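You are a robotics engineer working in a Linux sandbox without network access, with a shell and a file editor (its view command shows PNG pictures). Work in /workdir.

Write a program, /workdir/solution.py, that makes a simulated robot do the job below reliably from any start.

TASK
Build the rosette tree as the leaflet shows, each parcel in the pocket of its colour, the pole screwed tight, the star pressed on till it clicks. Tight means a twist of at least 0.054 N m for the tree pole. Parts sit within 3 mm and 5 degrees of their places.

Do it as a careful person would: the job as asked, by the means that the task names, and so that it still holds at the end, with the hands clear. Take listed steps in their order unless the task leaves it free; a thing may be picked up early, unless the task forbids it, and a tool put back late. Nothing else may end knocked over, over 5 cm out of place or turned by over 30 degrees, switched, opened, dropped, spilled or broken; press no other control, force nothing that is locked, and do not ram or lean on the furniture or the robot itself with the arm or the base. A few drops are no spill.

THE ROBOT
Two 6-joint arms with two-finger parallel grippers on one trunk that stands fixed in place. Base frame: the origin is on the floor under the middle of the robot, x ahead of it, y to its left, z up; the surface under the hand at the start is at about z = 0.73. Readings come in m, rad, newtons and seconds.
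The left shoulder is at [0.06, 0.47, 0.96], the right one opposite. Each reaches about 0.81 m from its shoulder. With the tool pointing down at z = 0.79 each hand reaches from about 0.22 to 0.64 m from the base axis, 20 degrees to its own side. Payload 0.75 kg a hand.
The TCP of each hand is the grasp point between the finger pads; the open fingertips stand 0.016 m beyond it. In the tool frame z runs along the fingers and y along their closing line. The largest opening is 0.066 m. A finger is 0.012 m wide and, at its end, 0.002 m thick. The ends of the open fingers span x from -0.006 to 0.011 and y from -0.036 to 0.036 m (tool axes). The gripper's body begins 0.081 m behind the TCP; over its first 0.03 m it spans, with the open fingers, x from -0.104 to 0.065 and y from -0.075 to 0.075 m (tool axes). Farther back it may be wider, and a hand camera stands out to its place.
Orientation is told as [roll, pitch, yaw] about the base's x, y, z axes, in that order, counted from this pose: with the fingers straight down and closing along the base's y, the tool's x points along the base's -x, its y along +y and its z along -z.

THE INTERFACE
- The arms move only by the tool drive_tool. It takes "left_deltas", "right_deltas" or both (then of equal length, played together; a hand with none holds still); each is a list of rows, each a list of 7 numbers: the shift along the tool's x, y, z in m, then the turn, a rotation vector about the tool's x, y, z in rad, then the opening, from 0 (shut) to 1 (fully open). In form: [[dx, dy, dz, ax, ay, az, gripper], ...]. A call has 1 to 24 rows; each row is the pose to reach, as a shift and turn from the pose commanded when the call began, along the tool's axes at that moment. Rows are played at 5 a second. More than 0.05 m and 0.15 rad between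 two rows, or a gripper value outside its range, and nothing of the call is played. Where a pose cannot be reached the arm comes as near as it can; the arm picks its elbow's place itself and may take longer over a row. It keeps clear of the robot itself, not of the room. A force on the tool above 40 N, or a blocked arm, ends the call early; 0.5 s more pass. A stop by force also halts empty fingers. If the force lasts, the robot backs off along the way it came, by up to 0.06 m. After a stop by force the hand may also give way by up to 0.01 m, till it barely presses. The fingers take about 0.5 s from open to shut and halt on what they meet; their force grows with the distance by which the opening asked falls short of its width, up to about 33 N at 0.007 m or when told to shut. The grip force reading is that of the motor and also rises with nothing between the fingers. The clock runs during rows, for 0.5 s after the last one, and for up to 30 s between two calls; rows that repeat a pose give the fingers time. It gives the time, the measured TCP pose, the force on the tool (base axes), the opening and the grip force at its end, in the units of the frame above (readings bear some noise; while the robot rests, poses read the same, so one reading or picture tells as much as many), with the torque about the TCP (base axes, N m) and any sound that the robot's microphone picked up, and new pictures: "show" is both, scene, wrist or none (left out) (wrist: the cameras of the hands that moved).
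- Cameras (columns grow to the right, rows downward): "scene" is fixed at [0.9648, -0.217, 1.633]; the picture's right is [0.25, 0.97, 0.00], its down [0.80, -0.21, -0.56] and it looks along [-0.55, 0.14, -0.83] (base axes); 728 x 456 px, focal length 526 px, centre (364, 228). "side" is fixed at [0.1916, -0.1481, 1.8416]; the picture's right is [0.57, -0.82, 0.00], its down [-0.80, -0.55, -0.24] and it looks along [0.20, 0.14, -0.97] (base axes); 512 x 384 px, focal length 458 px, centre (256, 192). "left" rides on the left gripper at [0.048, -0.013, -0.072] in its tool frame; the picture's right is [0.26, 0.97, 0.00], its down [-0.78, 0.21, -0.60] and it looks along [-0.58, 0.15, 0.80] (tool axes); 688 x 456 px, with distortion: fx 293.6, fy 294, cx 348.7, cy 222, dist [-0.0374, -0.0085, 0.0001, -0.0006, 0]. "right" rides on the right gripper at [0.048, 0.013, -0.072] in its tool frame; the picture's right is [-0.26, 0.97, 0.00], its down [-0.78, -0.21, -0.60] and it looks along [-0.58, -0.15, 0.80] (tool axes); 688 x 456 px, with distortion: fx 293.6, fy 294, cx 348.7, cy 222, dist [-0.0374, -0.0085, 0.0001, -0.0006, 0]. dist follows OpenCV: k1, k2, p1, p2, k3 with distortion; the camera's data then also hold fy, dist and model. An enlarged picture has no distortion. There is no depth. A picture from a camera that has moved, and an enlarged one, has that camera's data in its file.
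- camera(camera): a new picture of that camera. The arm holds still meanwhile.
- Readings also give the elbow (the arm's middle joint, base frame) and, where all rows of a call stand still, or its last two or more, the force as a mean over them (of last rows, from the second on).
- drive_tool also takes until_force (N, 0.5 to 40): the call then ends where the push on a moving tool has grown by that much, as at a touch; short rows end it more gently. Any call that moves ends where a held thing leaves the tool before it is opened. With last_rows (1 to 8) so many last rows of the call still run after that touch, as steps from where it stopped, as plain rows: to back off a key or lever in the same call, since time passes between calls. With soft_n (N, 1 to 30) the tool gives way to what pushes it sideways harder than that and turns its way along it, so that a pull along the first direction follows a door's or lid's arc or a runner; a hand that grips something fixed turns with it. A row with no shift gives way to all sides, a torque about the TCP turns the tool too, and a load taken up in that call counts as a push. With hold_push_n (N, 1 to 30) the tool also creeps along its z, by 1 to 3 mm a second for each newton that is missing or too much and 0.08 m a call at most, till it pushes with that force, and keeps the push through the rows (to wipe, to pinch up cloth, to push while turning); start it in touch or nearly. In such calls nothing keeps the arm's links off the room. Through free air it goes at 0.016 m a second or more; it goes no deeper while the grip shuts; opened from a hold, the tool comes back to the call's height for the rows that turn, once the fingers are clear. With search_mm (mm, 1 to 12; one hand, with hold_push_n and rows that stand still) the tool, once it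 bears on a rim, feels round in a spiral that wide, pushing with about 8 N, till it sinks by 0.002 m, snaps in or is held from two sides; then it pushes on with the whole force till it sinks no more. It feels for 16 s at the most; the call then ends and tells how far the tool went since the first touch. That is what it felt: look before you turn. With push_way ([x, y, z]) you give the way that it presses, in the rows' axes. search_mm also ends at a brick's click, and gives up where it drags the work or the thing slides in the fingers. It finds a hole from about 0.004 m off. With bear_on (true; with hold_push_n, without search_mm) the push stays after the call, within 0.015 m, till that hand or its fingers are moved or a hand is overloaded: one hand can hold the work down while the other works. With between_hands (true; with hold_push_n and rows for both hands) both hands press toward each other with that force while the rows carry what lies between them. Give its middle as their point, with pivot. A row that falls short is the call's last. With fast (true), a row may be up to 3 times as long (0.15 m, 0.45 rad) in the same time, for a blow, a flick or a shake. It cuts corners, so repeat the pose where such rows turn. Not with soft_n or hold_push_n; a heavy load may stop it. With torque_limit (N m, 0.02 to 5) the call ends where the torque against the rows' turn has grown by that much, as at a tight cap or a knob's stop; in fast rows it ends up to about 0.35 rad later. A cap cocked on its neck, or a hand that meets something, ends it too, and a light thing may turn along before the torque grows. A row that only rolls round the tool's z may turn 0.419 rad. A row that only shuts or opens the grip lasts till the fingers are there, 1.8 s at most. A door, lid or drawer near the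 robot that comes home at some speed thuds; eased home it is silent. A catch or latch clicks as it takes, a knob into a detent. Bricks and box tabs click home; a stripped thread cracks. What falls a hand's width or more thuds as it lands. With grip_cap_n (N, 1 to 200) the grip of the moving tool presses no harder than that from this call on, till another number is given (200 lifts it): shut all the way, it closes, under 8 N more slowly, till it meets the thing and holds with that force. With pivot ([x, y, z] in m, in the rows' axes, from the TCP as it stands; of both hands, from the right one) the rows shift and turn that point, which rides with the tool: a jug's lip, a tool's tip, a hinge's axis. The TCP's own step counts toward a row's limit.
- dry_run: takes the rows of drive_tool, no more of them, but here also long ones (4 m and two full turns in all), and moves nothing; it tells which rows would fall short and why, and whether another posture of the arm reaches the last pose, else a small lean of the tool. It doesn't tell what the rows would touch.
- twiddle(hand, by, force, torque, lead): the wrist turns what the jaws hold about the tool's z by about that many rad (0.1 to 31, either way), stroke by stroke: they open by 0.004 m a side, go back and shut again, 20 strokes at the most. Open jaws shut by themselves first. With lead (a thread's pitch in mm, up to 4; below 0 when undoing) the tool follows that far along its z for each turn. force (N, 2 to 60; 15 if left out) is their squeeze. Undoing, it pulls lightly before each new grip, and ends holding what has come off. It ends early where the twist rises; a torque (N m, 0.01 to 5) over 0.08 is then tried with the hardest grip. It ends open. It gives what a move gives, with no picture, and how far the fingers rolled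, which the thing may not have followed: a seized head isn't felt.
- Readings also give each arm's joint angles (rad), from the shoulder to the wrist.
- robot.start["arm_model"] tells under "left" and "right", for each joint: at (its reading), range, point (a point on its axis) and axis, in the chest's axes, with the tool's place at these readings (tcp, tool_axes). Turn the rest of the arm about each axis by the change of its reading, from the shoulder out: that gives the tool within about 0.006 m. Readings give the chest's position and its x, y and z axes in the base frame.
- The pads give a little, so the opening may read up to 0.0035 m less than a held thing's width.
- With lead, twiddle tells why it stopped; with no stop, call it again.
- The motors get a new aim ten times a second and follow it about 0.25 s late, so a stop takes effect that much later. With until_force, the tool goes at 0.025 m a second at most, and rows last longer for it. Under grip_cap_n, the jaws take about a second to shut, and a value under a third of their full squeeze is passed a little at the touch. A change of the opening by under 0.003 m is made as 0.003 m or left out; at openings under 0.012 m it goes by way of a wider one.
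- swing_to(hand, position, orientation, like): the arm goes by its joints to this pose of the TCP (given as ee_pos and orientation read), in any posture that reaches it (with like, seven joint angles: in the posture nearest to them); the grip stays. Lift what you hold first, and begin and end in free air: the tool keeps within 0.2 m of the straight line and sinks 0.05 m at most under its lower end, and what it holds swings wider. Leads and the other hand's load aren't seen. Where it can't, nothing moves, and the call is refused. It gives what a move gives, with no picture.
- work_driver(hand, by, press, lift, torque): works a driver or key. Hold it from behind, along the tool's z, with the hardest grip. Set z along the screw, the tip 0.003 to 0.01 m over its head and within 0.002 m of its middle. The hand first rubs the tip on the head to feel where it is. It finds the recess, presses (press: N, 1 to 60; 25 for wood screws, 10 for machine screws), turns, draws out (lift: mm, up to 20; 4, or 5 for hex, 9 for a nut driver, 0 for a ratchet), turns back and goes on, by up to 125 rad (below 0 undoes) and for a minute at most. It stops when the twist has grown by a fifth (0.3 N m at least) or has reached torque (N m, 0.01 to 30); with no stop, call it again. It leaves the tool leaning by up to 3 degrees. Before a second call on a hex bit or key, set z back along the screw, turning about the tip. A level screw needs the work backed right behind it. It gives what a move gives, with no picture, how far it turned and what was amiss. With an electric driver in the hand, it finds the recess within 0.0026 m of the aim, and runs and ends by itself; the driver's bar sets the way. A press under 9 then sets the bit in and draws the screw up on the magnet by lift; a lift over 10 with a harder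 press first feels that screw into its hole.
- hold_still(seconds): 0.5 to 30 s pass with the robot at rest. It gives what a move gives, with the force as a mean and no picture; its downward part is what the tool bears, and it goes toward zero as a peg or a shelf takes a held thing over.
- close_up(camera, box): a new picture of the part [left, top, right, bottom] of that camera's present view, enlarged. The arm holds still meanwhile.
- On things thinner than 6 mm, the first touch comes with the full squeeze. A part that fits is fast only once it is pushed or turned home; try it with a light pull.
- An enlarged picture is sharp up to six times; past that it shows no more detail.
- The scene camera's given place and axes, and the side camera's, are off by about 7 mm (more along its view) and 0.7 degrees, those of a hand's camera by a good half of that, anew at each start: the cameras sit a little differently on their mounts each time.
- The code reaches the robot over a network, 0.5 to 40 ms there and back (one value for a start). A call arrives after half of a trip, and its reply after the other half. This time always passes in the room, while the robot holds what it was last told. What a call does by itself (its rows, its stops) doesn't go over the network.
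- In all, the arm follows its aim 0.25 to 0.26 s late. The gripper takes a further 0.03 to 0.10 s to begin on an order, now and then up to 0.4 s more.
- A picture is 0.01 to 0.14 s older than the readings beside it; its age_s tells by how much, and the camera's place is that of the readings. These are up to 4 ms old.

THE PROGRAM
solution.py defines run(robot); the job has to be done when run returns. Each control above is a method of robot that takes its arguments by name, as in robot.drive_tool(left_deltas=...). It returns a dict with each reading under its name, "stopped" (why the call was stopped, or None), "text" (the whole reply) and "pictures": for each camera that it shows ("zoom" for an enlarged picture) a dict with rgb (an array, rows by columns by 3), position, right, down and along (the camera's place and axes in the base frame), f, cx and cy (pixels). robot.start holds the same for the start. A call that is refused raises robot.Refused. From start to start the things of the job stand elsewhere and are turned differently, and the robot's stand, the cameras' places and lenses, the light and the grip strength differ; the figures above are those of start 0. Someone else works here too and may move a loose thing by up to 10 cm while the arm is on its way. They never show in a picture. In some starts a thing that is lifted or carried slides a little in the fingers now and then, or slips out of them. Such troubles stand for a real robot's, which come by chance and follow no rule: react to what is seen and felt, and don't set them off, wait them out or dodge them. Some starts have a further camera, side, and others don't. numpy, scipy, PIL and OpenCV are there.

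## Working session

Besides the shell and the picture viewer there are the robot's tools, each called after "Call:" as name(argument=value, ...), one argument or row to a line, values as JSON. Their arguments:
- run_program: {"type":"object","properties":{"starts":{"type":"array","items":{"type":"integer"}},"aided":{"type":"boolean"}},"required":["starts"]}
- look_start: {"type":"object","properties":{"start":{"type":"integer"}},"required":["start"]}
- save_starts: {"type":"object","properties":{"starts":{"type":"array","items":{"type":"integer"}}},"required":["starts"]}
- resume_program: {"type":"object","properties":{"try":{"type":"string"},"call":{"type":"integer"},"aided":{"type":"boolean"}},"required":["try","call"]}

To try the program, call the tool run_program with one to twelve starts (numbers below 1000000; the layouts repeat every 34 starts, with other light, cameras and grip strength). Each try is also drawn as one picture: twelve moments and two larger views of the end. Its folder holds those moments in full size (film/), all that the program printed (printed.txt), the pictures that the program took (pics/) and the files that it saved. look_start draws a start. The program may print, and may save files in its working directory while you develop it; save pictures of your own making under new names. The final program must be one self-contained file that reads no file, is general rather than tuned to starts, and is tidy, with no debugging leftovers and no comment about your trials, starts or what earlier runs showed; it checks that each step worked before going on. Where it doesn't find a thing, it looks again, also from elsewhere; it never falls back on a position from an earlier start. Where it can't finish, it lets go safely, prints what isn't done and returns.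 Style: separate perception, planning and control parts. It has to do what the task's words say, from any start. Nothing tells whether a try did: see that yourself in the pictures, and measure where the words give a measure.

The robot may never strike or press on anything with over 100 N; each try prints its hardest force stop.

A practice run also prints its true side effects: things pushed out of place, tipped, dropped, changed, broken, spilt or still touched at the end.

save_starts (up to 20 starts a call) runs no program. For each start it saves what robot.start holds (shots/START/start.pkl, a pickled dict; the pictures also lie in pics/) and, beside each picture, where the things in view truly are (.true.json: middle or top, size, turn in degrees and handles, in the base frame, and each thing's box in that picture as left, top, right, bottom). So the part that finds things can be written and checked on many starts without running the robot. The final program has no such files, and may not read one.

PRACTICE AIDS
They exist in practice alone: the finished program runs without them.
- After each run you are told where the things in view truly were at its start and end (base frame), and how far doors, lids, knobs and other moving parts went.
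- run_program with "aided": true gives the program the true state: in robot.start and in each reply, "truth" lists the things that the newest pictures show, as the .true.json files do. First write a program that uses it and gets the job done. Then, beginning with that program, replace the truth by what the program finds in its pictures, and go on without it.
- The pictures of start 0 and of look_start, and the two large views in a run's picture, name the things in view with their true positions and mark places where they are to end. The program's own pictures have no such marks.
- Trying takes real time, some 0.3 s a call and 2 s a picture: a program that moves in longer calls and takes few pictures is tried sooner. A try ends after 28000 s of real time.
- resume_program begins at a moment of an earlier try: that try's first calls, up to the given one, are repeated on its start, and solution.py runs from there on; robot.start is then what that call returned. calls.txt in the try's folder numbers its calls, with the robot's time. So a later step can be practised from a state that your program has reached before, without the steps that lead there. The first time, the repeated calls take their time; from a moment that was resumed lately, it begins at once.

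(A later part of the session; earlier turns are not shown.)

```bash
cd /workdir && cat src/30_views.py src/35_fit.py src/40_map.py
```

```text
# =============================================================================================
# Perception: pictures and self-calibration
# =============================================================================================

class View:
    """A picture with its camera; `read` is the camera's pose as told, `pose` the true one."""

    def __init__(self, picture, side):
        self.side = side
        self.rgb = np.ascontiguousarray(picture["rgb"])
        f = picture["f"]
        self.K = np.array([[f, 0, picture["cx"]], [0, picture.get("fy", f), picture["cy"]], [0, 0, 1.0]])
        self.dist = np.array(picture.get("dist", np.zeros(5)), float)
        axes = np.array([picture["right"], picture["down"], picture["along"]]).T
        self.read = self.pose = Pose(Rotation.from_matrix(axes).as_matrix(), picture["position"])
        self.size = self.rgb.shape[1::-1]
        self.screens, self.cache = [], {}

    def blurred(self, sigma):
        level = max(-1, round(2 * math.log2(sigma)))
        if level not in self.cache:
            self.cache[level] = cv2.GaussianBlur(self.rgb.astype(np.float32), (0, 0), 2 ** (level / 2))
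        return self.cache[level]

    def project(self, points):
        """Pixels of world points; those behind or far beside the camera land outside."""
        local = (np.asarray(points) - self.pose.p) @ self.pose.R
        xy = local[..., :2] / np.maximum(local[..., 2:], 1e-4)
        r2 = np.minimum((xy ** 2).sum(-1, keepdims=True), 3.0)
        xy = xy * (1 + r2 * (self.dist[0] + r2 * self.dist[1]))
        return xy * [self.K[0, 0], self.K[1, 1]] + self.K[:2, 2]

    def normalised(self, pixels):
        pixels = np.asarray(pixels, float).reshape(-1, 1, 2)
        return cv2.undistortPointsIter(pixels, self.K, self.dist, None, None, (3, 20, 1e-9))[:, 0]

    def rays(self, pixels):
        xy = self.normalised(pixels)
        return unit(np.c_[xy, np.ones(len(xy))]) @ self.pose.R.T

    def onto_level(self, pixels, height):
        rays = self.rays(pixels)
        return self.pose.p + rays * ((height - self.pose.p[2]) / rays[:, 2:])

    def inside(self, pixels, border=0):
        return ((pixels >= border) & (pixels <= np.array(self.size) - 1 - border)).all(-1)


def find_features(view, sift):
    """SIFT features away from the black fingers: normalised places and descriptors."""
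    grey = cv2.cvtColor(view.rgb, cv2.COLOR_RGB2GRAY)
    bright = np.percentile(grey, 80)
    dark = (cv2.GaussianBlur(view.rgb.max(2), (0, 0), 1.5) < 0.33 * bright).astype(np.uint8)
    dark = cv2.dilate(cv2.morphologyEx(dark, cv2.MORPH_OPEN, np.ones((15, 15))), np.ones((17, 17)))
    keys, descriptors = sift.detectAndCompute(cv2.convertScaleAbs(grey, alpha=140 / bright), 1 - dark)
    return view.normalised([k.pt for k in keys]), np.sqrt(descriptors / descriptors.sum(1, keepdims=True))


def match_features(first, second):
    """Index pairs of features that look alike and agree on one relative pose."""
    distance = np.sqrt(np.maximum(2 - 2 * first[1] @ second[1].T, 0))
    best, nearest = distance.argmin(1), np.partition(distance, 1, axis=1)
    mutual = distance.argmin(0)[best] == np.arange(len(best))
    a = np.flatnonzero((nearest[:, 0] < 0.78 * nearest[:, 1]) & mutual)
    if len(a) < 16:
        return []
    _, agree = cv2.findEssentialMat(first[0][a], second[0][best[a]], np.eye(3), cv2.USAC_FAST, 0.99, 0.003, 300)
    if agree is None or agree.sum() < 12:
        return []
    a = a[agree.ravel() > 0]
    return zip(a, best[a])


def find_tracks(views):
    """Features seen in three views or more, as arrays: view index, track index, normalised place."""
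    sift = cv2.SIFT_create(1000, contrastThreshold=0.02, enable_precise_upscale=True)
    features = [find_features(view, sift) for view in views]
    track_of = {}
    for i, j in itertools.combinations(range(len(views)), 2):
        for a, b in match_features(features[i], features[j]):
            one, other = track_of.setdefault((i, a), {i: a}), track_of.setdefault((j, b), {j: b})
            if not one.keys() & other.keys():
                one.update(other)
                track_of.update(dict.fromkeys(other.items(), one))
    tracks = [t for t in {id(t): t for t in track_of.values()}.values() if len(t) >= 3]
    seen = [(i, k, features[i][0][a]) for k, track in enumerate(tracks) for i, a in track.items()]
    return tuple(np.array(column) for column in zip(*seen))


def sum_by(index, values):
    total = np.zeros((index.max() + 1,) + values.shape[1:])
    np.add.at(total, index, values)
    return total


def calibrate(arms, views):
    """Finds each arm's encoder offsets and its camera's mounting error by bundle adjustment.

    Gives the features' places in the world.
    """
    view_of, track_of, seen = find_tracks(views)
    prior = np.tile([0.03, 0.02, 0.02, 0.06, 0.06, 0.06] + [0.004] * 3 + [0.007] * 2, len(arms))

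    def cameras(x):
        for arm, error in zip(arms.values(), x.reshape(len(arms), -1)):
            arm.offsets, arm.lens_error = error[:6].copy(), Pose(rot_exp([*error[9:], 0]), error[6:9])
        poses = [arms[v.side].true_camera(v) for v in views]
        return np.array([c.p for c in poses]), np.array([c.R for c in poses])

    x = np.zeros(len(prior))
    P, R = cameras(x)
    rays = unit(np.einsum("nij,nj->ni", R[view_of], np.c_[seen, np.ones(len(seen))]))
    across = np.eye(3) - rays[:, :, None] * rays[:, None, :]
    points = np.linalg.solve(sum_by(track_of, across + 1e-3 * np.eye(3)),
                             sum_by(track_of, across @ P[view_of][..., None] + 1e-3 * (P[view_of] + 0.4 * rays)[..., None]))[..., 0]
    f = views[0].K[0, 0]
    for step in range(14):
        P, R = cameras(x)
        moves = [cameras(x + 1e-6 * e) for e in np.eye(len(x))]
        by_error = np.stack([np.c_[p - P, rot_log(r @ R.transpose(0, 2, 1))] for p, r in moves], -1) / 1e-6
        offset = points[track_of] - P[view_of]
        local = np.einsum("nji,nj->ni", R[view_of], offset)
        depth = np.maximum(local[:, 2:], 0.03)
        miss = (local[:, :2] / depth - seen) * f
        slope = np.concatenate([np.tile(np.eye(2), (len(miss), 1, 1)), -(local[:, :2] / depth)[..., None]], 2)
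        J_point = f / depth[..., None] * slope @ R[view_of].transpose(0, 2, 1)
        J_error = np.concatenate([-J_point, np.cross(J_point, offset[:, None])], 2) @ by_error[view_of]
        size = np.linalg.norm(miss, axis=1)
        weight = ((local[:, 2] > 0.03) / (1 + (size / max(0.6, 16 * 0.6 ** step)) ** 2) / 0.25)[:, None, None]
        to_error, to_point = (weight * J_error).transpose(0, 2, 1), (weight * J_point).transpose(0, 2, 1)
        inverse = np.linalg.inv(sum_by(track_of, to_point @ J_point) + 100 * np.eye(3))
        coupling, pull = sum_by(track_of, to_error @ J_point), sum_by(track_of, to_point @ miss[..., None])
        reduced = coupling @ inverse
        H = (to_error @ J_error).sum(0) + np.diag(prior ** -2) - (reduced @ coupling.transpose(0, 2, 1)).sum(0)
        g = (to_error @ miss[..., None]).sum(0)[:, 0] + x / prior ** 2 - (reduced @ pull).sum(0)[:, 0]
        change = -np.linalg.solve(H, g)
        points -= (inverse @ (pull + (change @ coupling)[..., None]))[..., 0]
        x += change
    for view, p, r in zip(views, *cameras(x)):
        view.pose, view.tool = Pose(r, p), arms[view.side].links.forward(view.motor + arms[view.side].offsets)
    return points[sum_by(track_of, 1.0 * (size < 1)) >= 3]
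# =============================================================================================
# Perception: fitting a shape's edges to pictures
# =============================================================================================

def sample(image, pixels):
    pixels = pixels.astype(np.float32)
    return cv2.remap(image, pixels[..., 0], pixels[..., 1], cv2.INTER_LINEAR, borderMode=cv2.BORDER_REPLICATE)


def in_sight(view, points, screens, border=4):
    """Which points are in a picture and not behind any of the screens, each a solid with its pose."""
    seen = view.inside(view.project(points), border)
    for screen, place in screens:
        back = place.inverse()
        seen &= ~screen.hides(back.apply(points), back.apply(view.pose.p))
    return seen


class Edges:
    """A solid's outline in one view: pixels, their normals, and how they follow a change of pose."""

    def __init__(self, solid, pose, view, spacing, screens):
        eye = view.pose.p
        points, along = solid.outline(pose.inverse().apply(eye), spacing)
        points, along = pose.apply(points), along @ pose.R.T
        seen = in_sight(view, points, screens)
        points, along, self.pixels = points[seen], along[seen], view.project(points[seen])
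        slope = (view.project(points[:, None] + 1e-5 * np.eye(3)) - self.pixels[:, None]) / 1e-5
        self.by_pose = np.concatenate([slope, np.cross((points - pose.p)[:, :, None], slope, axis=1)], 1)
        tangent = np.einsum("ni,nij->nj", along, slope)
        self.normals = unit(tangent[:, ::-1] * [1, -1] + 1e-9)
        self.scale = view.K[0, 0] / np.linalg.norm(points - eye, axis=1)
        self.weights = np.minimum(np.linalg.norm(tangent, axis=1) / self.scale, 1)
        self.view = view

    def profiles(self, reach, count=15):
        """The strength of the picture's edges at offsets, in pixels, across the outline."""
        step = max(0.5, reach * np.median(self.scale) / count)
        image = self.view.blurred(0.8 * step)
        offsets = np.arange(-count - 1, count + 2) * step
        colours = sample(image, self.pixels[:, None] + offsets[:, None] * self.normals[:, None])
        change = colours[:, 2:] - colours[:, :-2]
        change = np.linalg.norm(change + 1.5 * (change - change.mean(2, keepdims=True)), axis=2)
        return offsets[1:-1], change, colours.mean(2)[:, 1:-1] + 25

    def find(self, reach):
        """For each point the offset of the likeliest edge, and its weight."""
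        offsets, change, brightness = self.profiles(reach)
        strength = change / brightness
        strength = strength / (strength + 0.25)
        peak = (change[:, 1:-1] >= change[:, :-2]) & (change[:, 1:-1] > change[:, 2:])
        score = (strength ** 2 * np.exp(-2 * (offsets / offsets[-1]) ** 2))[:, 1:-1] * peak
        rows, best = np.arange(len(score)), score.argmax(1) + 1
        a, b, c = (change[rows, best + k] for k in (-1, 0, 1))
        fine = np.clip(0.5 * (c - a) / np.maximum(2 * b - a - c, 1e-6), -0.5, 0.5)
        return offsets[best] + fine * (offsets[1] - offsets[0]), strength[rows, best] * peak.any(1)

    def evidence(self, changes, grain):
        """How well the outline lies on edges after each of many small changes of pose."""
        step = max(1.0, grain * np.median(self.scale))
        image = self.view.blurred(0.7 * step)
        pixels = self.pixels + np.einsum("ki,nij->knj", changes, self.by_pose)
        one, other = (sample(image, pixels + side * step * self.normals) for side in (-1, 1))
        change = one - other
        change = np.linalg.norm(change + 1.5 * (change - change.mean(2, keepdims=True)), axis=2)
        strength = change / ((one + other).mean(2) / 2 + 25)
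        return (strength / (strength + 0.5) * self.view.inside(pixels)) @ self.weights


class Fit:
    """A solid's pose as found in some views; `support` is the share of its outline that is there."""

    def __init__(self, solid, views, pose, spread, spacing=0.001, screens=()):
        """`spread` is how far the pose may be from the guess: shifts and turns in base axes."""
        self.solid, self.views, self.spacing = solid, views, spacing
        self.guess = self.pose = pose
        self.prior = np.diag(np.array(spread, float) ** -2) if np.ndim(spread) == 1 else spread
        self.screens = [[*screens, *view.screens] for view in views]
        self.support = self.score = 0.0

    def edges(self):
        found = [Edges(self.solid, self.pose, v, self.spacing, s) for v, s in zip(self.views, self.screens)]
        return [edges for edges in found if len(edges.pixels)]

    def move(self, change):
        self.pose = Pose(rot_exp(change[3:]) @ self.pose.R, self.pose.p + change[:3])

    def search(self, radius, grain, axes=np.eye(3)[:2]):
        """Tries all shifts within a radius along two axes."""
        steps = np.arange(-int(radius / grain), int(radius / grain) + 1) * grain
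        shifts = np.array([s for s in itertools.product(steps, steps) if math.hypot(*s) <= radius]) @ axes
        changes, edges = np.c_[shifts, 0 * shifts], self.edges()
        if edges:
            scores = sum(e.evidence(changes, grain) for e in edges) / sum(e.weights.sum() for e in edges)
            self.move(changes[scores.argmax()])
            self.score, self.guess = scores.max(), self.pose
        return self

    def refine(self, reaches=(0.002, 0.0012, 0.0007, 0.0005)):
        for reach in reaches:
            edges = self.edges()
            if not edges:
                break
            found = [e.find(reach) for e in edges]
            scale = np.concatenate([e.scale for e in edges])
            miss = np.concatenate([offsets for offsets, _ in found]) / scale
            strength = np.concatenate([strength for _, strength in found])
            share = np.concatenate([e.weights for e in edges])
            J = np.concatenate([np.einsum("nij,nj->ni", e.by_pose, e.normals) for e in edges]) / scale[:, None]
            drift = np.r_[self.pose.p - self.guess.p, rot_log(self.pose.R @ self.guess.R.T)]
            change, noise = np.zeros(6), np.hypot(0.0002, 1 / scale)
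            for width in (0.6, 0.4, 0.3, 0.25):
                left = miss - J @ change
                weight = share * strength / noise ** 2 / (1 + (left / np.maximum(width * reach, 0.5 / scale)) ** 2) ** 2
                self.information = J.T @ (weight[:, None] * J) + self.prior
                change = np.linalg.solve(self.information, J.T @ (weight * miss) - self.prior @ drift)
            self.move(change)
            there = (np.abs(miss - J @ change) < noise) & (strength > 0.25)
            self.support, self.length = there @ share / share.sum(), share.sum() * self.spacing
        return self
# =============================================================================================
# Perception: the table seen from above
# =============================================================================================

def colour_cast(views):
    """One camera's colour cast, as logarithms, from the grey mat that fills the table's middle."""
    middle = np.stack(np.meshgrid(np.linspace(0.35, 0.6, 40), np.linspace(-0.25, 0.1, 60), MAT), -1)[:, :, 0]
    colours = []
    for view in views:
        pixels = view.project(middle)
        colours.append(sample(view.rgb, pixels)[sample(clear_share(view), pixels) > 0.5])
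    colours = np.log(np.concatenate(colours) + 6.0)
    return np.median(colours - colours[:, 1:2], 0).astype(np.float32)


def clear_share(view, screens=()):
    """An image that fades from 1 to 0 towards the picture's border and towards what screens it."""
    clear = np.pad(np.ones((view.size[1] - 2, view.size[0] - 2), np.uint8), 1)
    for solid, pose in [*view.screens, *screens]:
        quads = pose.apply(solid.quads)
        ahead = ((quads - view.pose.p) @ view.pose.R[:, 2] > 0.005).all(1)
        for quad in view.project(quads[ahead]):
            cv2.fillConvexPoly(clear, quad.astype(np.int32), 0)
    return np.clip((cv2.distanceTransform(clear, cv2.DIST_L2, 3) - 4) / 40, 0, 1) ** 2


def kernel(radius, inner=-1):
    """Offsets, as complex numbers, and weights that average over a disc or a ring of cells."""
    steps = np.arange(-int(radius), int(radius) + 1)
    offsets = steps[:, None] + 1j * steps
    within = (abs(offsets) <= radius) & (abs(offsets) > inner)
    return offsets, (within / within.sum()).astype(np.float32)


def mean_within(image, radius, inner=-1):
    return cv2.filter2D(image, -1, kernel(radius, inner)[1])


class TopView:
    """Many pictures merged into one map of the table, a millimetre to the cell.

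    Colours are logarithms, counted from those of the mat: `tint` has red over green as its real
    and blue over green as its imaginary part. Things are sharp at the height that it is made for.
    """

    CORNER, SHAPE, COARSE = np.array([0.14, -0.70]), (720, 1280), 8
    TINTS = {"red": 0.8 + 0.08j, "blue": -0.27 + 0.46j, "green": -0.6 - 0.3j, "gold": 0.27 - 0.9j,
             "brown": 0.31 - 0.28j, "wood": 0.15 - 0.21j}

    def __init__(self, layers, height):
        """Each layer is a view with its logarithmic colours and its clear share."""
        rows, columns = (np.arange(0, n, self.COARSE) + (self.COARSE - 1) / 2 for n in self.SHAPE)
        xy = self.place(np.stack(np.meshgrid(rows, columns, indexing="ij"), -1))
        points = np.concatenate([xy, np.full(xy.shape[:2] + (1,), height)], -1)
        colours, total = np.zeros(self.SHAPE + (3,), np.float32), np.full(self.SHAPE, 1e-4, np.float32)
        for view, logarithm, clear in layers:
            rays = points - view.pose.p
            distance = np.linalg.norm(rays, axis=2)
            pixels = self.fine(view.project(points))
            weight = sample(clear, pixels) * self.fine((rays[..., 2] / distance) ** 6 / distance ** 3)
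            colours += sample(logarithm, pixels) * weight[..., None]
            total += weight
        red, green, blue = np.moveaxis(colours / total[..., None], -1, 0)
        self.light, self.tint = (red + green + blue) / 3, red - green + 1j * (blue - green)
        self.seen = total > 0.01

    def fine(self, grid):
        return cv2.resize(grid.astype(np.float32), self.SHAPE[::-1])

    @classmethod
    def place(cls, cell):
        return cls.CORNER + np.asarray(cell) / 1000

    @classmethod
    def cell(cls, place):
        return np.round((np.asarray(place)[..., :2] - cls.CORNER) * 1000).astype(int)

    def share(self, colour):
        """How much of each cell has a colour."""
        relative = self.tint / np.complex64(self.TINTS[colour])
        share = np.clip(relative.real, 0, 1) * np.exp(-(np.angle(relative) / 0.45) ** 2)
        return share * np.clip(-2.5 * self.light - 0.75, 0, 1) if colour == "brown" else share

    def holes(self):
        """How much each cell looks like the dark bore of a light hub."""
        return np.clip(mean_within(self.light, 10, 7) - mean_within(self.light, 4), 0, 0.4)

    def rim(self, place, radius):
        """How much the colour changes across most of a circle."""
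        angles = np.arange(180).reshape(18, 10) * np.pi / 90
        circle = np.stack([np.sin(angles), np.cos(angles)], -1)
        inner, outer = (np.array([sample(layer, self.cell(place)[::-1] + (1000 * radius + offset) * circle).mean(1)
                                  for layer in (self.light / 3, self.tint.real.copy(), self.tint.imag.copy())]) for offset in (-6, 6))
        return np.median(np.linalg.norm(inner - outer, axis=0))

    def spokes(self, radius, inner):
        """How well the brightness in a ring round each cell runs in straight lines to that cell."""
        light = cv2.GaussianBlur(self.light, (0, 0), 0.8)
        slope = (cv2.Sobel(light, -1, 0, 1) + 1j * cv2.Sobel(light, -1, 1, 0)) ** 2
        grain = cv2.GaussianBlur(np.dstack([slope.real, slope.imag, abs(slope)]), (0, 0), 1.5)
        offsets, weights = kernel(radius, inner)
        across = -np.exp(2j * np.angle(offsets)) * weights
        return sum(cv2.filter2D(grain[..., k] / (grain[..., 2] + 0.004), -1, part.astype(np.float32))
                   for k, part in enumerate((across.real, across.imag)))
```

```bash
cd /workdir && cat src/42_parts.py src/45_finder.py src/47_gauge.py
```

```text
# =============================================================================================
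# The parts and where they are believed to be
# =============================================================================================

def block(half_x, half_y, low, high, corner=0):
    """A box with rounded upright edges, from millimetres: its middle, half sizes and corner radius."""
    return Pose(None, [0, 0, (low + high) / 2000]), np.array([half_x, half_y, (high - low) / 2]) / 1000, corner / 1000


def drum(radius, low, high):
    return block(radius, radius, low, high, radius)


def turned_rests(rotation, height, period):
    return [(rot_z(a) @ rotation, height) for a in np.arange(0, period - 0.01, np.pi / 12)]


class Grasp:
    """The tool's pose in a part's frame, with a point between the pads on the part's axis.

    Lengths are given in millimetres. The closing fingers turn a `skew` away, which leaves the grasp
    `firm`. A grasp that is not `exact` only serves to shift a part.
    """

    def __init__(self, cost, width, lean, pad, height, turn=None, skew=0):
        R = tool_axes(0, lean)
        self.pose = Pose(rot_z(skew)) @ (turn or Pose()) @ Pose(R, (UP * height - R @ [pad[0], 1, pad[1]]) / 1000)
        self.cost, self.width, self.lean = cost + 5 * abs(skew), width * (1 + 0.7 * abs(skew)) / 1000, lean
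        self.firm = Grasp(cost, width, lean, pad, height) if skew else self
        self.exact = not (turn or skew)


LEAN_COSTS = {0.92: 0, 0.78: 0, 0.65: 0.3, 1.05: 0.5, 1.25: 1, 1.5: 1, 0.5: 0.5, 0.3: 0.5, 0.1: 0.7,
              -0.15: 1, -0.45: 2, -0.7: 3, -0.85: 3}


def tip_grasps(depth):
    return [Grasp(cost, 22, lean, (3.5 + 3 * math.sin(lean), 12.3), -depth) for lean, cost in LEAN_COSTS.items()]


class Part:
    """A loose part, with the pose in which it is believed to be and how far that may be off.

    middle:   the point on its axis that is seen as its middle from above
    rests:    its ways to lie on a level surface, each a rotation and the height of the middle
    wobble:   how far it may tilt from those
    turns:    in how many ways round its axis it looks the same
    blocks:   the room that it takes
    height:   by how much it makes the tree grow
    tip:      the point that meets its seat, or the pole, first
    squeeze:  the grip that it bears, in newtons
    sight:    the radius round the fingertips that a close picture of it takes in
    gripped:  its shape between the fingers, if that differs
    sure:     the share of its outline that a close picture has to show
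    tippings: the angles by which it may have tipped over its foot's edge
    """

    wobble, turns, size, sight, gripped, sure, tippings = 0.004, 24, "", 0.02, None, 0.52, []

    def __init__(self, colour):
        self.colour, self.name = colour, f"{self.size} {colour} {self.kind}".strip()
        self.pose, self.spread, self.placed = None, None, False

    @property
    def centre(self):
        return self.pose.apply([0, 0, self.middle])

    @property
    def tip(self):
        return -self.height * UP

    def blocks_at(self, pose):
        return [(pose, shape) for shape in self.blocks]

    def alike(self, pose):
        return [pose @ Pose(rot_z(2 * np.pi * k / self.turns)) for k in range(self.turns)]

    def tipped(self, pose):
        return [pose @ Pose().turned(rot_exp(angle * np.cross(UP, way)), self.tip + self.radius * way)
                for angle in self.tippings for way in map(level, np.arange(8) * np.pi / 4)]


class Parcel(Part):
    kind, solid, blocks, turns = "parcel", PARCEL, [block(13, 13, -24, 0)], 4
    radius, middle, height, squeeze, sight = 0.013, -0.012, 0.024, 8, 0.028
    sure, tippings = 0.62, [0.3]
    rests = turned_rests(np.eye(3), 0.012, np.pi / 2) + turned_rests(rot_y(np.pi / 2), 0.013, 2 * np.pi)
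    grasps = [Grasp(cost + more, 26, lean, (4, 10), -depth, skew=skew)
              for lean, cost in {0.35: 0, 0.6: 0.3, 0.1: 0.5, 0.8: 1, 0.95: 1.5, -0.25: 1.5, -0.55: 3}.items()
              for depth, more in [(6, 0), (2, 1)] for skew in (0, -0.2, 0.2, -0.4, 0.4)]


class Pole(Part):
    kind, solid, blocks, wobble = "pole", POLE, [drum(5, -236.5, 0)], 0.04
    radius, middle, height, squeeze, sight = 0.005, -0.22, POLE_LENGTH, 15, 0.13
    rests, tip, tippings = [(np.eye(3), 0.017)], -(POLE_LENGTH + STUD_LENGTH) * UP, [0.04, 0.08]
    grasps = [Grasp(cost + more, 14, lean, (3.5, 6), -depth)
              for lean, cost in [(1.4, 0), (1.2, 1)] for depth, more in [(105, 0), (60, 1)]]


class Trunk(Part):
    kind, solid, blocks = "trunk", TRUNK, [drum(13, -50, 0)]
    radius, middle, height, squeeze, sight = 0.013, -0.025, 0.05, 14, 0.045
    rests = [(np.eye(3), 0.025)] + turned_rests(rot_y(np.pi / 2), 0.013, np.pi)
    grasps = [Grasp(cost, 26, lean, (3.5, 8), -10) for lean, cost in LEAN_COSTS.items()]


class Bead(Part):
    kind, solid, blocks = "bead", BEAD, [drum(11, -10, 0)]
    radius, middle, height, squeeze = 0.010, -0.005, 0.01, 8
    rests, grasps = [(np.eye(3), 0.005)], tip_grasps(4.5)


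class Rosette(Part):
    kind, middle, height, squeeze, sure, grasps = "rosette", -0.017, 0.015, 1, 0.38, tip_grasps(5.8)

    def __init__(self, rank):
        self.size = ["giant", "huge", "large", "medium", "small", "little", "tiny"][rank]
        super().__init__(["green", "cream"][rank % 2])
        radius, foot = 68 - 7.2 * rank, 24 - 0.6 * rank
        self.solid, self.blocks = rosette_solid(radius, foot), [drum(11, -15, 0), drum(radius, -foot, -11)]
        self.radius, self.rests = radius / 1000, [(np.eye(3), foot / 1000 + self.middle)]
        self.gripped = rosette_solid(radius, foot, 0.9)


class Star(Part):
    kind, solid, turns, wobble, tip = "star", STAR, 2, 0.1, np.zeros(3)
    blocks = [drum(10, 0, 16), block(4, 15, 6, 28), block(4, 8, 28, 52)]
    radius, middle, height, squeeze, sight = 0.013, 0.008, 0.0135, 14, 0.042
    rests = turned_rests(rot_y(np.pi / 2 + 0.14), 0.0108, 2 * np.pi) + turned_rests(np.eye(3), 0.008, np.pi)
    grasps = [Grasp(cost + more + abs(spin), 29, lean, (3, 9), height,
                    Pose().turned(rot_exp([spin, 0, 0]), UP * 0.027) if spin else None)
              for lean, cost in {1.4: 0, 1.57: 0.3, 1.15: 1, -1.4: 1, -1.57: 1.3, -1.15: 2}.items()
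              for height, more in [(14, 0), (19, 0.5)] for spin in (0, 0.8 * np.pi, -0.8 * np.pi)]


class Scene:
    """The workplace: the mat's corners, the leaflet, base, cup and small posts, and the parts in order.

    `refuted` lists the places at which a close look did not find a part.
    """

    def __init__(self):
        self.mat = self.leaflet = self.base = self.cup = None
        self.posts, self.refuted, self.pole = [], [], Pole("wooden")
        self.parts = [Parcel(colour) for colour, _ in POCKETS] + [self.pole, Trunk("brown")]
        for rank in range(7):
            self.parts += [Rosette(rank), Bead("red") if rank < 6 else Star("gold")]

    @property
    def mat_top(self):
        return self.base.p[2] - BASE_HEIGHT

    def loose(self):
        return [part for part in self.parts if not part.placed]

    def due(self):
        """The loose parts of which any may be placed next: the parcels in any order, then the leaflet's next one."""
        wanted = self.parts[len(self.parts) - len(self.loose())]
        return [part for part in self.loose() if part.name == wanted.name or part.kind == wanted.kind == "parcel"]

    def beyond_mat(self, point):
        """How far a point lies outside the mat, and the way out across the nearest edge."""
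        outside = np.r_[self.mat[0] - point[:2], point[:2] - self.mat[1]]
        return outside.max(), level([np.pi, -np.pi / 2, 0, np.pi / 2][outside.argmax()])

    def resting_poses(self, part, xy):
        """The ways in which a part can lie at a place, flat or leaning on the mat's edge, with their spreads."""
        (beyond, out), step, slack = self.beyond_mat(xy), MAT - TABLE, 0.004
        floor = BASE_HEIGHT * (np.abs(self.base.inverse().apply([*xy, MAT])[:2]).max() < 0.06)
        tilts = np.linspace(1.0, math.asin(min(0.8, step / (2 * part.radius))), 100)
        for rotation, height in part.rests:
            ways = [(floor, 0.0)] * int(beyond < slack) + [(-step, 0.0)] * int(beyond > part.radius - slack)
            overhangs = step / np.tan(tilts) - part.radius * np.cos(tilts) + height * np.sin(tilts)
            if -slack < beyond < overhangs[-1] + slack:
                leaning = np.interp(beyond + slack * np.array([-1, 0, 1]), np.maximum.accumulate(overhangs), tilts)
                ways += [(part.radius * math.sin(tilt) - step, tilt) for tilt in leaning]
            for foot, tilt in ways:
                R, wobble = rot_exp(np.cross(UP, out) * tilt) @ rotation, part.wobble + tilt ** 2 / 2
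                yield (Pose(R, np.r_[xy, self.mat_top + foot + height * math.cos(tilt)] - R[:, 2] * part.middle),
                       [0.006, 0.006, 0.003, wobble, wobble, 0.3])

    def seats(self, part):
        """The poses in which a part is where it belongs."""
        if part.kind == "parcel":
            pockets = [self.base @ Pose(None, floor + UP * part.height) for colour, floor in POCKETS if colour == part.colour]
            return [pocket for pocket in pockets
                    if all(other.pose.gap(pocket)[0] > 0.03 for other in self.parts if other.placed)]
        if part.kind == "pole":
            return [self.base @ Pose(None, UP * POLE_LENGTH)]
        grown = sum(other.height for other in self.parts[self.parts.index(self.pole) + 1:] if other.placed)
        depth = part.height if part.kind == "star" else POLE_LENGTH - grown - part.height
        return [Pose(rot_between(self.base.R[:, 2], self.pole.pose.R[:, 2]) @ self.base.R, self.pole.pose.apply(-UP * depth))]

    def screens(self):
        """The tall things that hide others."""
        return [(LEAFLET, self.leaflet)] + [(part.solid, part.pose) for part in self.parts if part.placed]

    def others(self, but):
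        """All the parts that may hide one of them."""
        return [(part.solid, part.pose) for part in self.parts if part.pose and part is not but]

    def ground(self):
        """The table, the mat and the deck on which the robot's arms stand, as blocks with their frames."""
        half = (self.mat[1] - self.mat[0]) * 500
        return [(Pose(None, [0.6, 0, self.mat_top + TABLE - MAT]), block(1000, 1500, -200, 0)),
                (Pose(None, np.r_[self.mat.mean(0), self.mat_top]), block(*half, -200, 0)),
                (Pose(None, [-0.11, 0, 0.845]), block(300, 1000, -300, 0))]

    def tree(self):
        """The base in its fence and what has been put on it."""
        return [(self.base, block(*size)) for size in [(60, 60, -30, 0), (70, 28, -30, -10), (28, 70, -30, -10)]] + [
            shape for part in self.parts if part.placed for shape in part.blocks_at(part.pose)]

    def things(self, but=None):
        """All else that stands on the table."""
        fixed = [(self.leaflet @ Pose(None, [0.05, 0, 0]), block(50, 218, 0, 335))]
        fixed += [(post, drum(4, -20, 0)) for post in self.posts] + [(self.cup, drum(15, -32, 0))] * bool(self.cup)
        return fixed + [shape for part in self.loose() if part.pose and part is not but for shape in part.blocks_at(part.pose)]
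# =============================================================================================
# Perception: finding things
# =============================================================================================

def find_leaflet(points):
    """The pose of the middle of the leaflet's foot, from the many features on its sloping face."""
    points = points[(points[:, 2] > MAT + 0.05) & (points[:, 0] > 0.5) & (points[:, 0] < 0.95)]
    if len(points) < 30:
        raise Trouble("the leaflet is not in sight")
    trios = points[np.random.default_rng(0).integers(len(points), size=(200, 3))]
    normals = unit(np.cross(trios[:, 1] - trios[:, 0], trios[:, 2] - trios[:, 0]) + 1e-12)
    near = np.abs(points @ normals.T - (trios[:, 0] * normals).sum(1)) < 0.003
    face = points[near[:, near.sum(0).argmax()]]
    middle = face.mean(0)
    behind = np.linalg.svd(face - middle, full_matrices=False)[2][2]
    behind *= -np.sign(behind[2])
    across = unit(np.cross(UP, behind))
    upward = np.cross(behind, across)
    middle += across * np.percentile((face - middle) @ across, [0.5, 99.5]).mean()
    return Pose(np.c_[behind, across, upward], middle - upward * (middle[2] - MAT) / upward[2])


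def best_fit(solid, views, guesses, reach, screens=()):
    """The best supported fit of a solid that starts from one of several poses with their spreads."""
    fits = [Fit(solid, views, pose, spread, 0.002, screens).search(reach, 0.002) for pose, spread in guesses]
    fits = sorted(fits, key=lambda fit: -fit.score)[:4]
    return max((fit.refine((0.003, 0.002, 0.0012, 0.0008)) for fit in fits), key=lambda fit: fit.support)


class Finder:
    """Finds things in a set of wide pictures: by colour on maps first, then by their edges."""

    ORDER = ["parcel", "rosette", "star", "trunk", "bead", "pole"]

    def __init__(self, scene, views, casts, screens):
        self.scene, self.layers, self.screens = scene, [], screens
        for view in views:
            logarithm = np.log(view.rgb.astype(np.float32) + 6) - casts[view.side]
            logarithm -= np.percentile(logarithm[::4, ::4].mean(2)[clear_share(view)[::4, ::4] > 0], 70)
            self.layers.append((view, logarithm, clear_share(view, screens)))
        self.lowest, self.low, self.high = (TopView(self.layers, height) for height in (0.737, 0.746, 0.758))
        self.open = (self.lowest.seen & self.high.seen).astype(np.uint8)

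    def views_of(self, point, count=4):
        """The views that show a point best."""
        def merit(layer):
            view, _, clear = layer
            return sample(clear, view.project(point)[None, None])[0, 0] / np.linalg.norm(point - view.pose.p)
        return [layer[0] for layer in sorted(self.layers, key=merit)[::-1][:count] if merit(layer) > 0]

    def strike_out(self, solid, pose, margin=3):
        """Keeps further finds away from the place of a known thing."""
        outline = cv2.convexHull(TopView.cell(pose.apply(solid.quads.reshape(-1, 3)))[:, ::-1].astype(np.int32))
        cv2.fillConvexPoly(self.open, outline, 0)
        cv2.polylines(self.open, [outline], True, 0, 2 * margin)

    def peaks(self, score, least, count=12):
        """The highest scores, with their places, where nothing has been found yet."""
        score = np.where(self.open, score, 0)
        for _ in range(count):
            cell = np.unravel_index(score.argmax(), score.shape)
            if score[cell] < least:
                break
            yield score[cell], TopView.place(cell)
            cv2.circle(score, (int(cell[1]), int(cell[0])), 12, 0, -1)

    def find_mat(self):
        """The corners of the rectangle that holds most grey and least wood."""
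        grey = 1 - 2 * np.clip(self.low.share("wood") + self.low.share("brown"), 0, 1)
        grey = np.where(self.low.seen & (self.low.light > -0.45), grey, 0)
        ends = [(200, 450), (300, 900)]
        for axis in (1, 0, 1):
            running = np.cumsum(np.take(grey, range(*ends[1 - axis]), 1 - axis).sum(1 - axis))
            last = (running - np.minimum.accumulate(running)).argmax()
            ends[axis] = running[:last].argmin(), last
        return TopView.place(np.array(ends).T + 0.5)

    def find_base(self):
        """The base's pose, turned so that its pockets' colours are those of POCKETS."""
        shares = {colour: self.high.share(colour) for colour in ("brown", "red", "blue")}
        for _, xy in self.peaks(cv2.blur(np.maximum.reduce(list(shares.values())), (120, 120)), 0.4):
            guesses = [(Pose(R, np.r_[xy, height]), [0.006] * 3 + [0.02, 0.02, 0.3])
                       for R, height in turned_rests(rot_z(-np.pi / 4), MAT + BASE_HEIGHT, np.pi / 2)]
            fit = best_fit(BASE, self.views_of(guesses[0][0].p, 6), guesses, 0.01)
            if fit.support > 0.5:
                def agreement(pose):
                    return sum(mean_within(shares[colour], 8)[tuple(TopView.cell(pose.apply(place)))]
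                               for colour, place in POCKETS)
                return max((fit.pose @ Pose(rot_z(a)) for a in (0, np.pi / 2)), key=agreement)
        raise Trouble("the base is not in sight")

    def likeness(self, part):
        """A map of how much each cell looks like the middle of a part, and the least that counts."""
        size = part.radius * 1000
        if part.kind == "rosette":
            green = self.low.share("green")
            if part.colour == "green":
                return mean_within(green, size - 2, 14) - mean_within(green, size + 8, size + 2), 0.65
            spokes = [top.spokes(size - 4, 15) - top.spokes(size + 3, size - 3) / 2 for top in (self.low, self.lowest)]
            return np.maximum(*spokes) + self.high.holes() - mean_within(green, size), 0.35
        tint, inner, outer, least = {"parcel": (part.colour, 15, 22, 0.25), "star": ("gold", 7, 14, 0.3),
                                     "trunk": ("brown", 12, 28, 0.4), "bead": ("red", 11, 16, 0.2),
                                     "pole": ("wood", 13, 22, 0.3)}[part.kind]
        shares = [top.share(tint) for top in (self.low, self.lowest if part.kind == "bead" else self.high)]
        if part.kind == "parcel":
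            shares = [cv2.morphologyEx(share, cv2.MORPH_CLOSE, np.ones((7, 7))) for share in shares]
        return np.maximum(*(mean_within(s, inner) - mean_within(s, outer + 6, outer) for s in shares)), least

    def has_size(self, rosette, xy):
        """Whether the rim of a rosette at some place fits this one best among those of its colour."""
        rivals = [part for part in self.scene.parts if (part.kind, part.colour) == (rosette.kind, rosette.colour)]
        return rosette is max(rivals, key=lambda part: self.low.rim(xy, part.radius) + self.lowest.rim(xy, part.radius))

    def fit(self, part, guesses, reach):
        views = self.views_of(guesses[0][0].apply(part.solid.quads.mean((0, 1))))
        return best_fit(part.solid, views, guesses, reach, self.screens)

    def accept(self, part, fit):
        part.pose, part.spread = fit.pose, np.diag(fit.prior) ** -0.5
        self.strike_out(part.solid, part.pose)

    def seek(self, part):
        """Takes the first clear fit at a likely place, or else the best one that no close look has refuted."""
        doubtful = []
        for likeness, xy in self.peaks(*self.likeness(part)):
            if part.kind == "rosette" and not self.has_size(part, xy):
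                continue
            fit = self.fit(part, list(self.scene.resting_poses(part, xy)), 0.008)
            if fit.support > part.sure:
                return self.accept(part, fit)
            if fit.support > 0.55 * part.sure and all(np.linalg.norm(xy - place) > 0.015 for place in self.scene.refuted):
                doubtful.append((likeness * fit.support / (1 + 10 * max(0, self.scene.beyond_mat(xy)[0] - 0.1)), fit))
        if doubtful:
            self.accept(part, max(doubtful, key=lambda pair: pair[0])[1])

    def find_parts(self, parts):
        """Confirms the parts that have a pose, unless their place is out of sight, and seeks the others."""
        for part in self.scene.parts:
            if part.placed:
                self.strike_out(part.solid, part.pose)
            elif part in parts and part.pose and len(self.views_of(part.centre)) > 1:
                fit, part.pose = self.fit(part, [(part.pose, part.spread)], 0.004), None
                if fit.support > 0.8 * part.sure:
                    self.accept(part, fit)
        for kind in self.ORDER:
            for part in parts:
                if part.kind == kind and not part.pose:
                    self.seek(part)
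            self.strike_out(BASE, self.scene.base, 10)
        if self.scene.cup is None and self.scene.pole.pose:
            self.scene.cup = Pose(None, np.r_[self.scene.pole.centre[:2], self.scene.mat_top + 0.032])

    def find_posts(self):
        """The poses of small wooden pegs that stand on the mat."""
        wood, posts = self.low.share("wood"), []
        for _, xy in self.peaks(mean_within(wood, 4) - 2 * mean_within(wood, 12, 7), 0.15):
            guess = Pose(None, np.r_[xy, self.scene.mat_top + 0.009])
            fit = best_fit(POST, self.views_of(guess.p), [(guess, [0.005] * 3 + [0.004] * 3)], 0.006, self.screens)
            posts += [fit.pose] * int(fit.support > 0.6)
        return posts
# =============================================================================================
# Perception: measuring things from close by
# =============================================================================================

def sight_axes(view, point):
    """The line of sight to a point, and the level and the rising direction square to it."""
    ray = unit(point - view.pose.p)
    side = unit(np.cross(UP, ray))
    return np.array([ray, side, np.cross(ray, side)])


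def gauge(solid, views, pose, spread, reach, screens=()):
    """Fits a solid to close views, seeking it across the first line of sight and then along it."""
    ray, side, rise = sight_axes(views[0], pose.apply(solid.quads.mean((0, 1))))
    steep = ray[2] < -0.35
    axes = np.array([side, np.cross(side, UP) if steep else rise])
    fits = [Fit(solid, views, pose, spread, screens=screens).refine()]
    for radius in (reach, 0.003):
        fit = Fit(solid, views[:1], pose, spread, screens=screens).search(radius, radius / 8, axes).refine()
        if len(views) > 1:
            fit = Fit(solid, views, fit.pose, spread, screens=screens).search(0.006, 0.0007, np.array([ray, side])).refine()
        fits.append(fit)
    return max(fits, key=lambda fit: fit.support)


def gauge_held(solid, view, pose, screens=()):
    """Fits a solid between the fingers. It may have slid down or tipped, but hardly come nearer."""
    ray, side, rise = sight_axes(view, view.tool.p)
    closing = view.tool.R[:, 1]
    shifts = 0.003 ** 2 * np.outer(UP, UP) + 0.0007 ** 2 * (np.eye(3) - np.outer(ray, ray)) + 0.00015 ** 2 * np.eye(3)
    turns = 0.1 ** 2 * np.outer(closing, closing) + 0.03 ** 2 * np.eye(3)
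    prior = np.linalg.inv(np.block([[shifts, np.zeros((3, 3))], [np.zeros((3, 3)), turns]]))
    return Fit(solid, [view], pose, prior, screens=screens).search(0.005, 0.0006, np.array([side, UP])).refine()


def gauge_gap(view, base, screens):
    """How high the pole's foot stands over the base: the uppermost edge that crosses the pole's front."""
    _, side, _ = sight_axes(view, base.p)
    angles = np.linspace(-0.9, 0.9, 25)[:, None]
    arc = base.p + 0.005 * (np.cos(angles) * np.cross(UP, side) + np.sin(angles) * side)
    arc = arc[in_sight(view, arc - 0.001 * UP, screens)]
    if len(arc) < 5:
        raise Trouble("the pole's foot is hidden")
    heights = np.arange(-0.001, 0.009, 0.0001)
    colours = np.log(sample(view.blurred(1), view.project(arc + heights[:, None, None] * base.R[:, 2])) + 6).mean(1)
    edges = np.linalg.norm(colours[4:] - colours[:-4], axis=1)
    return heights[2:-2][edges > 0.12].max(initial=0.0) - 0.0002
```

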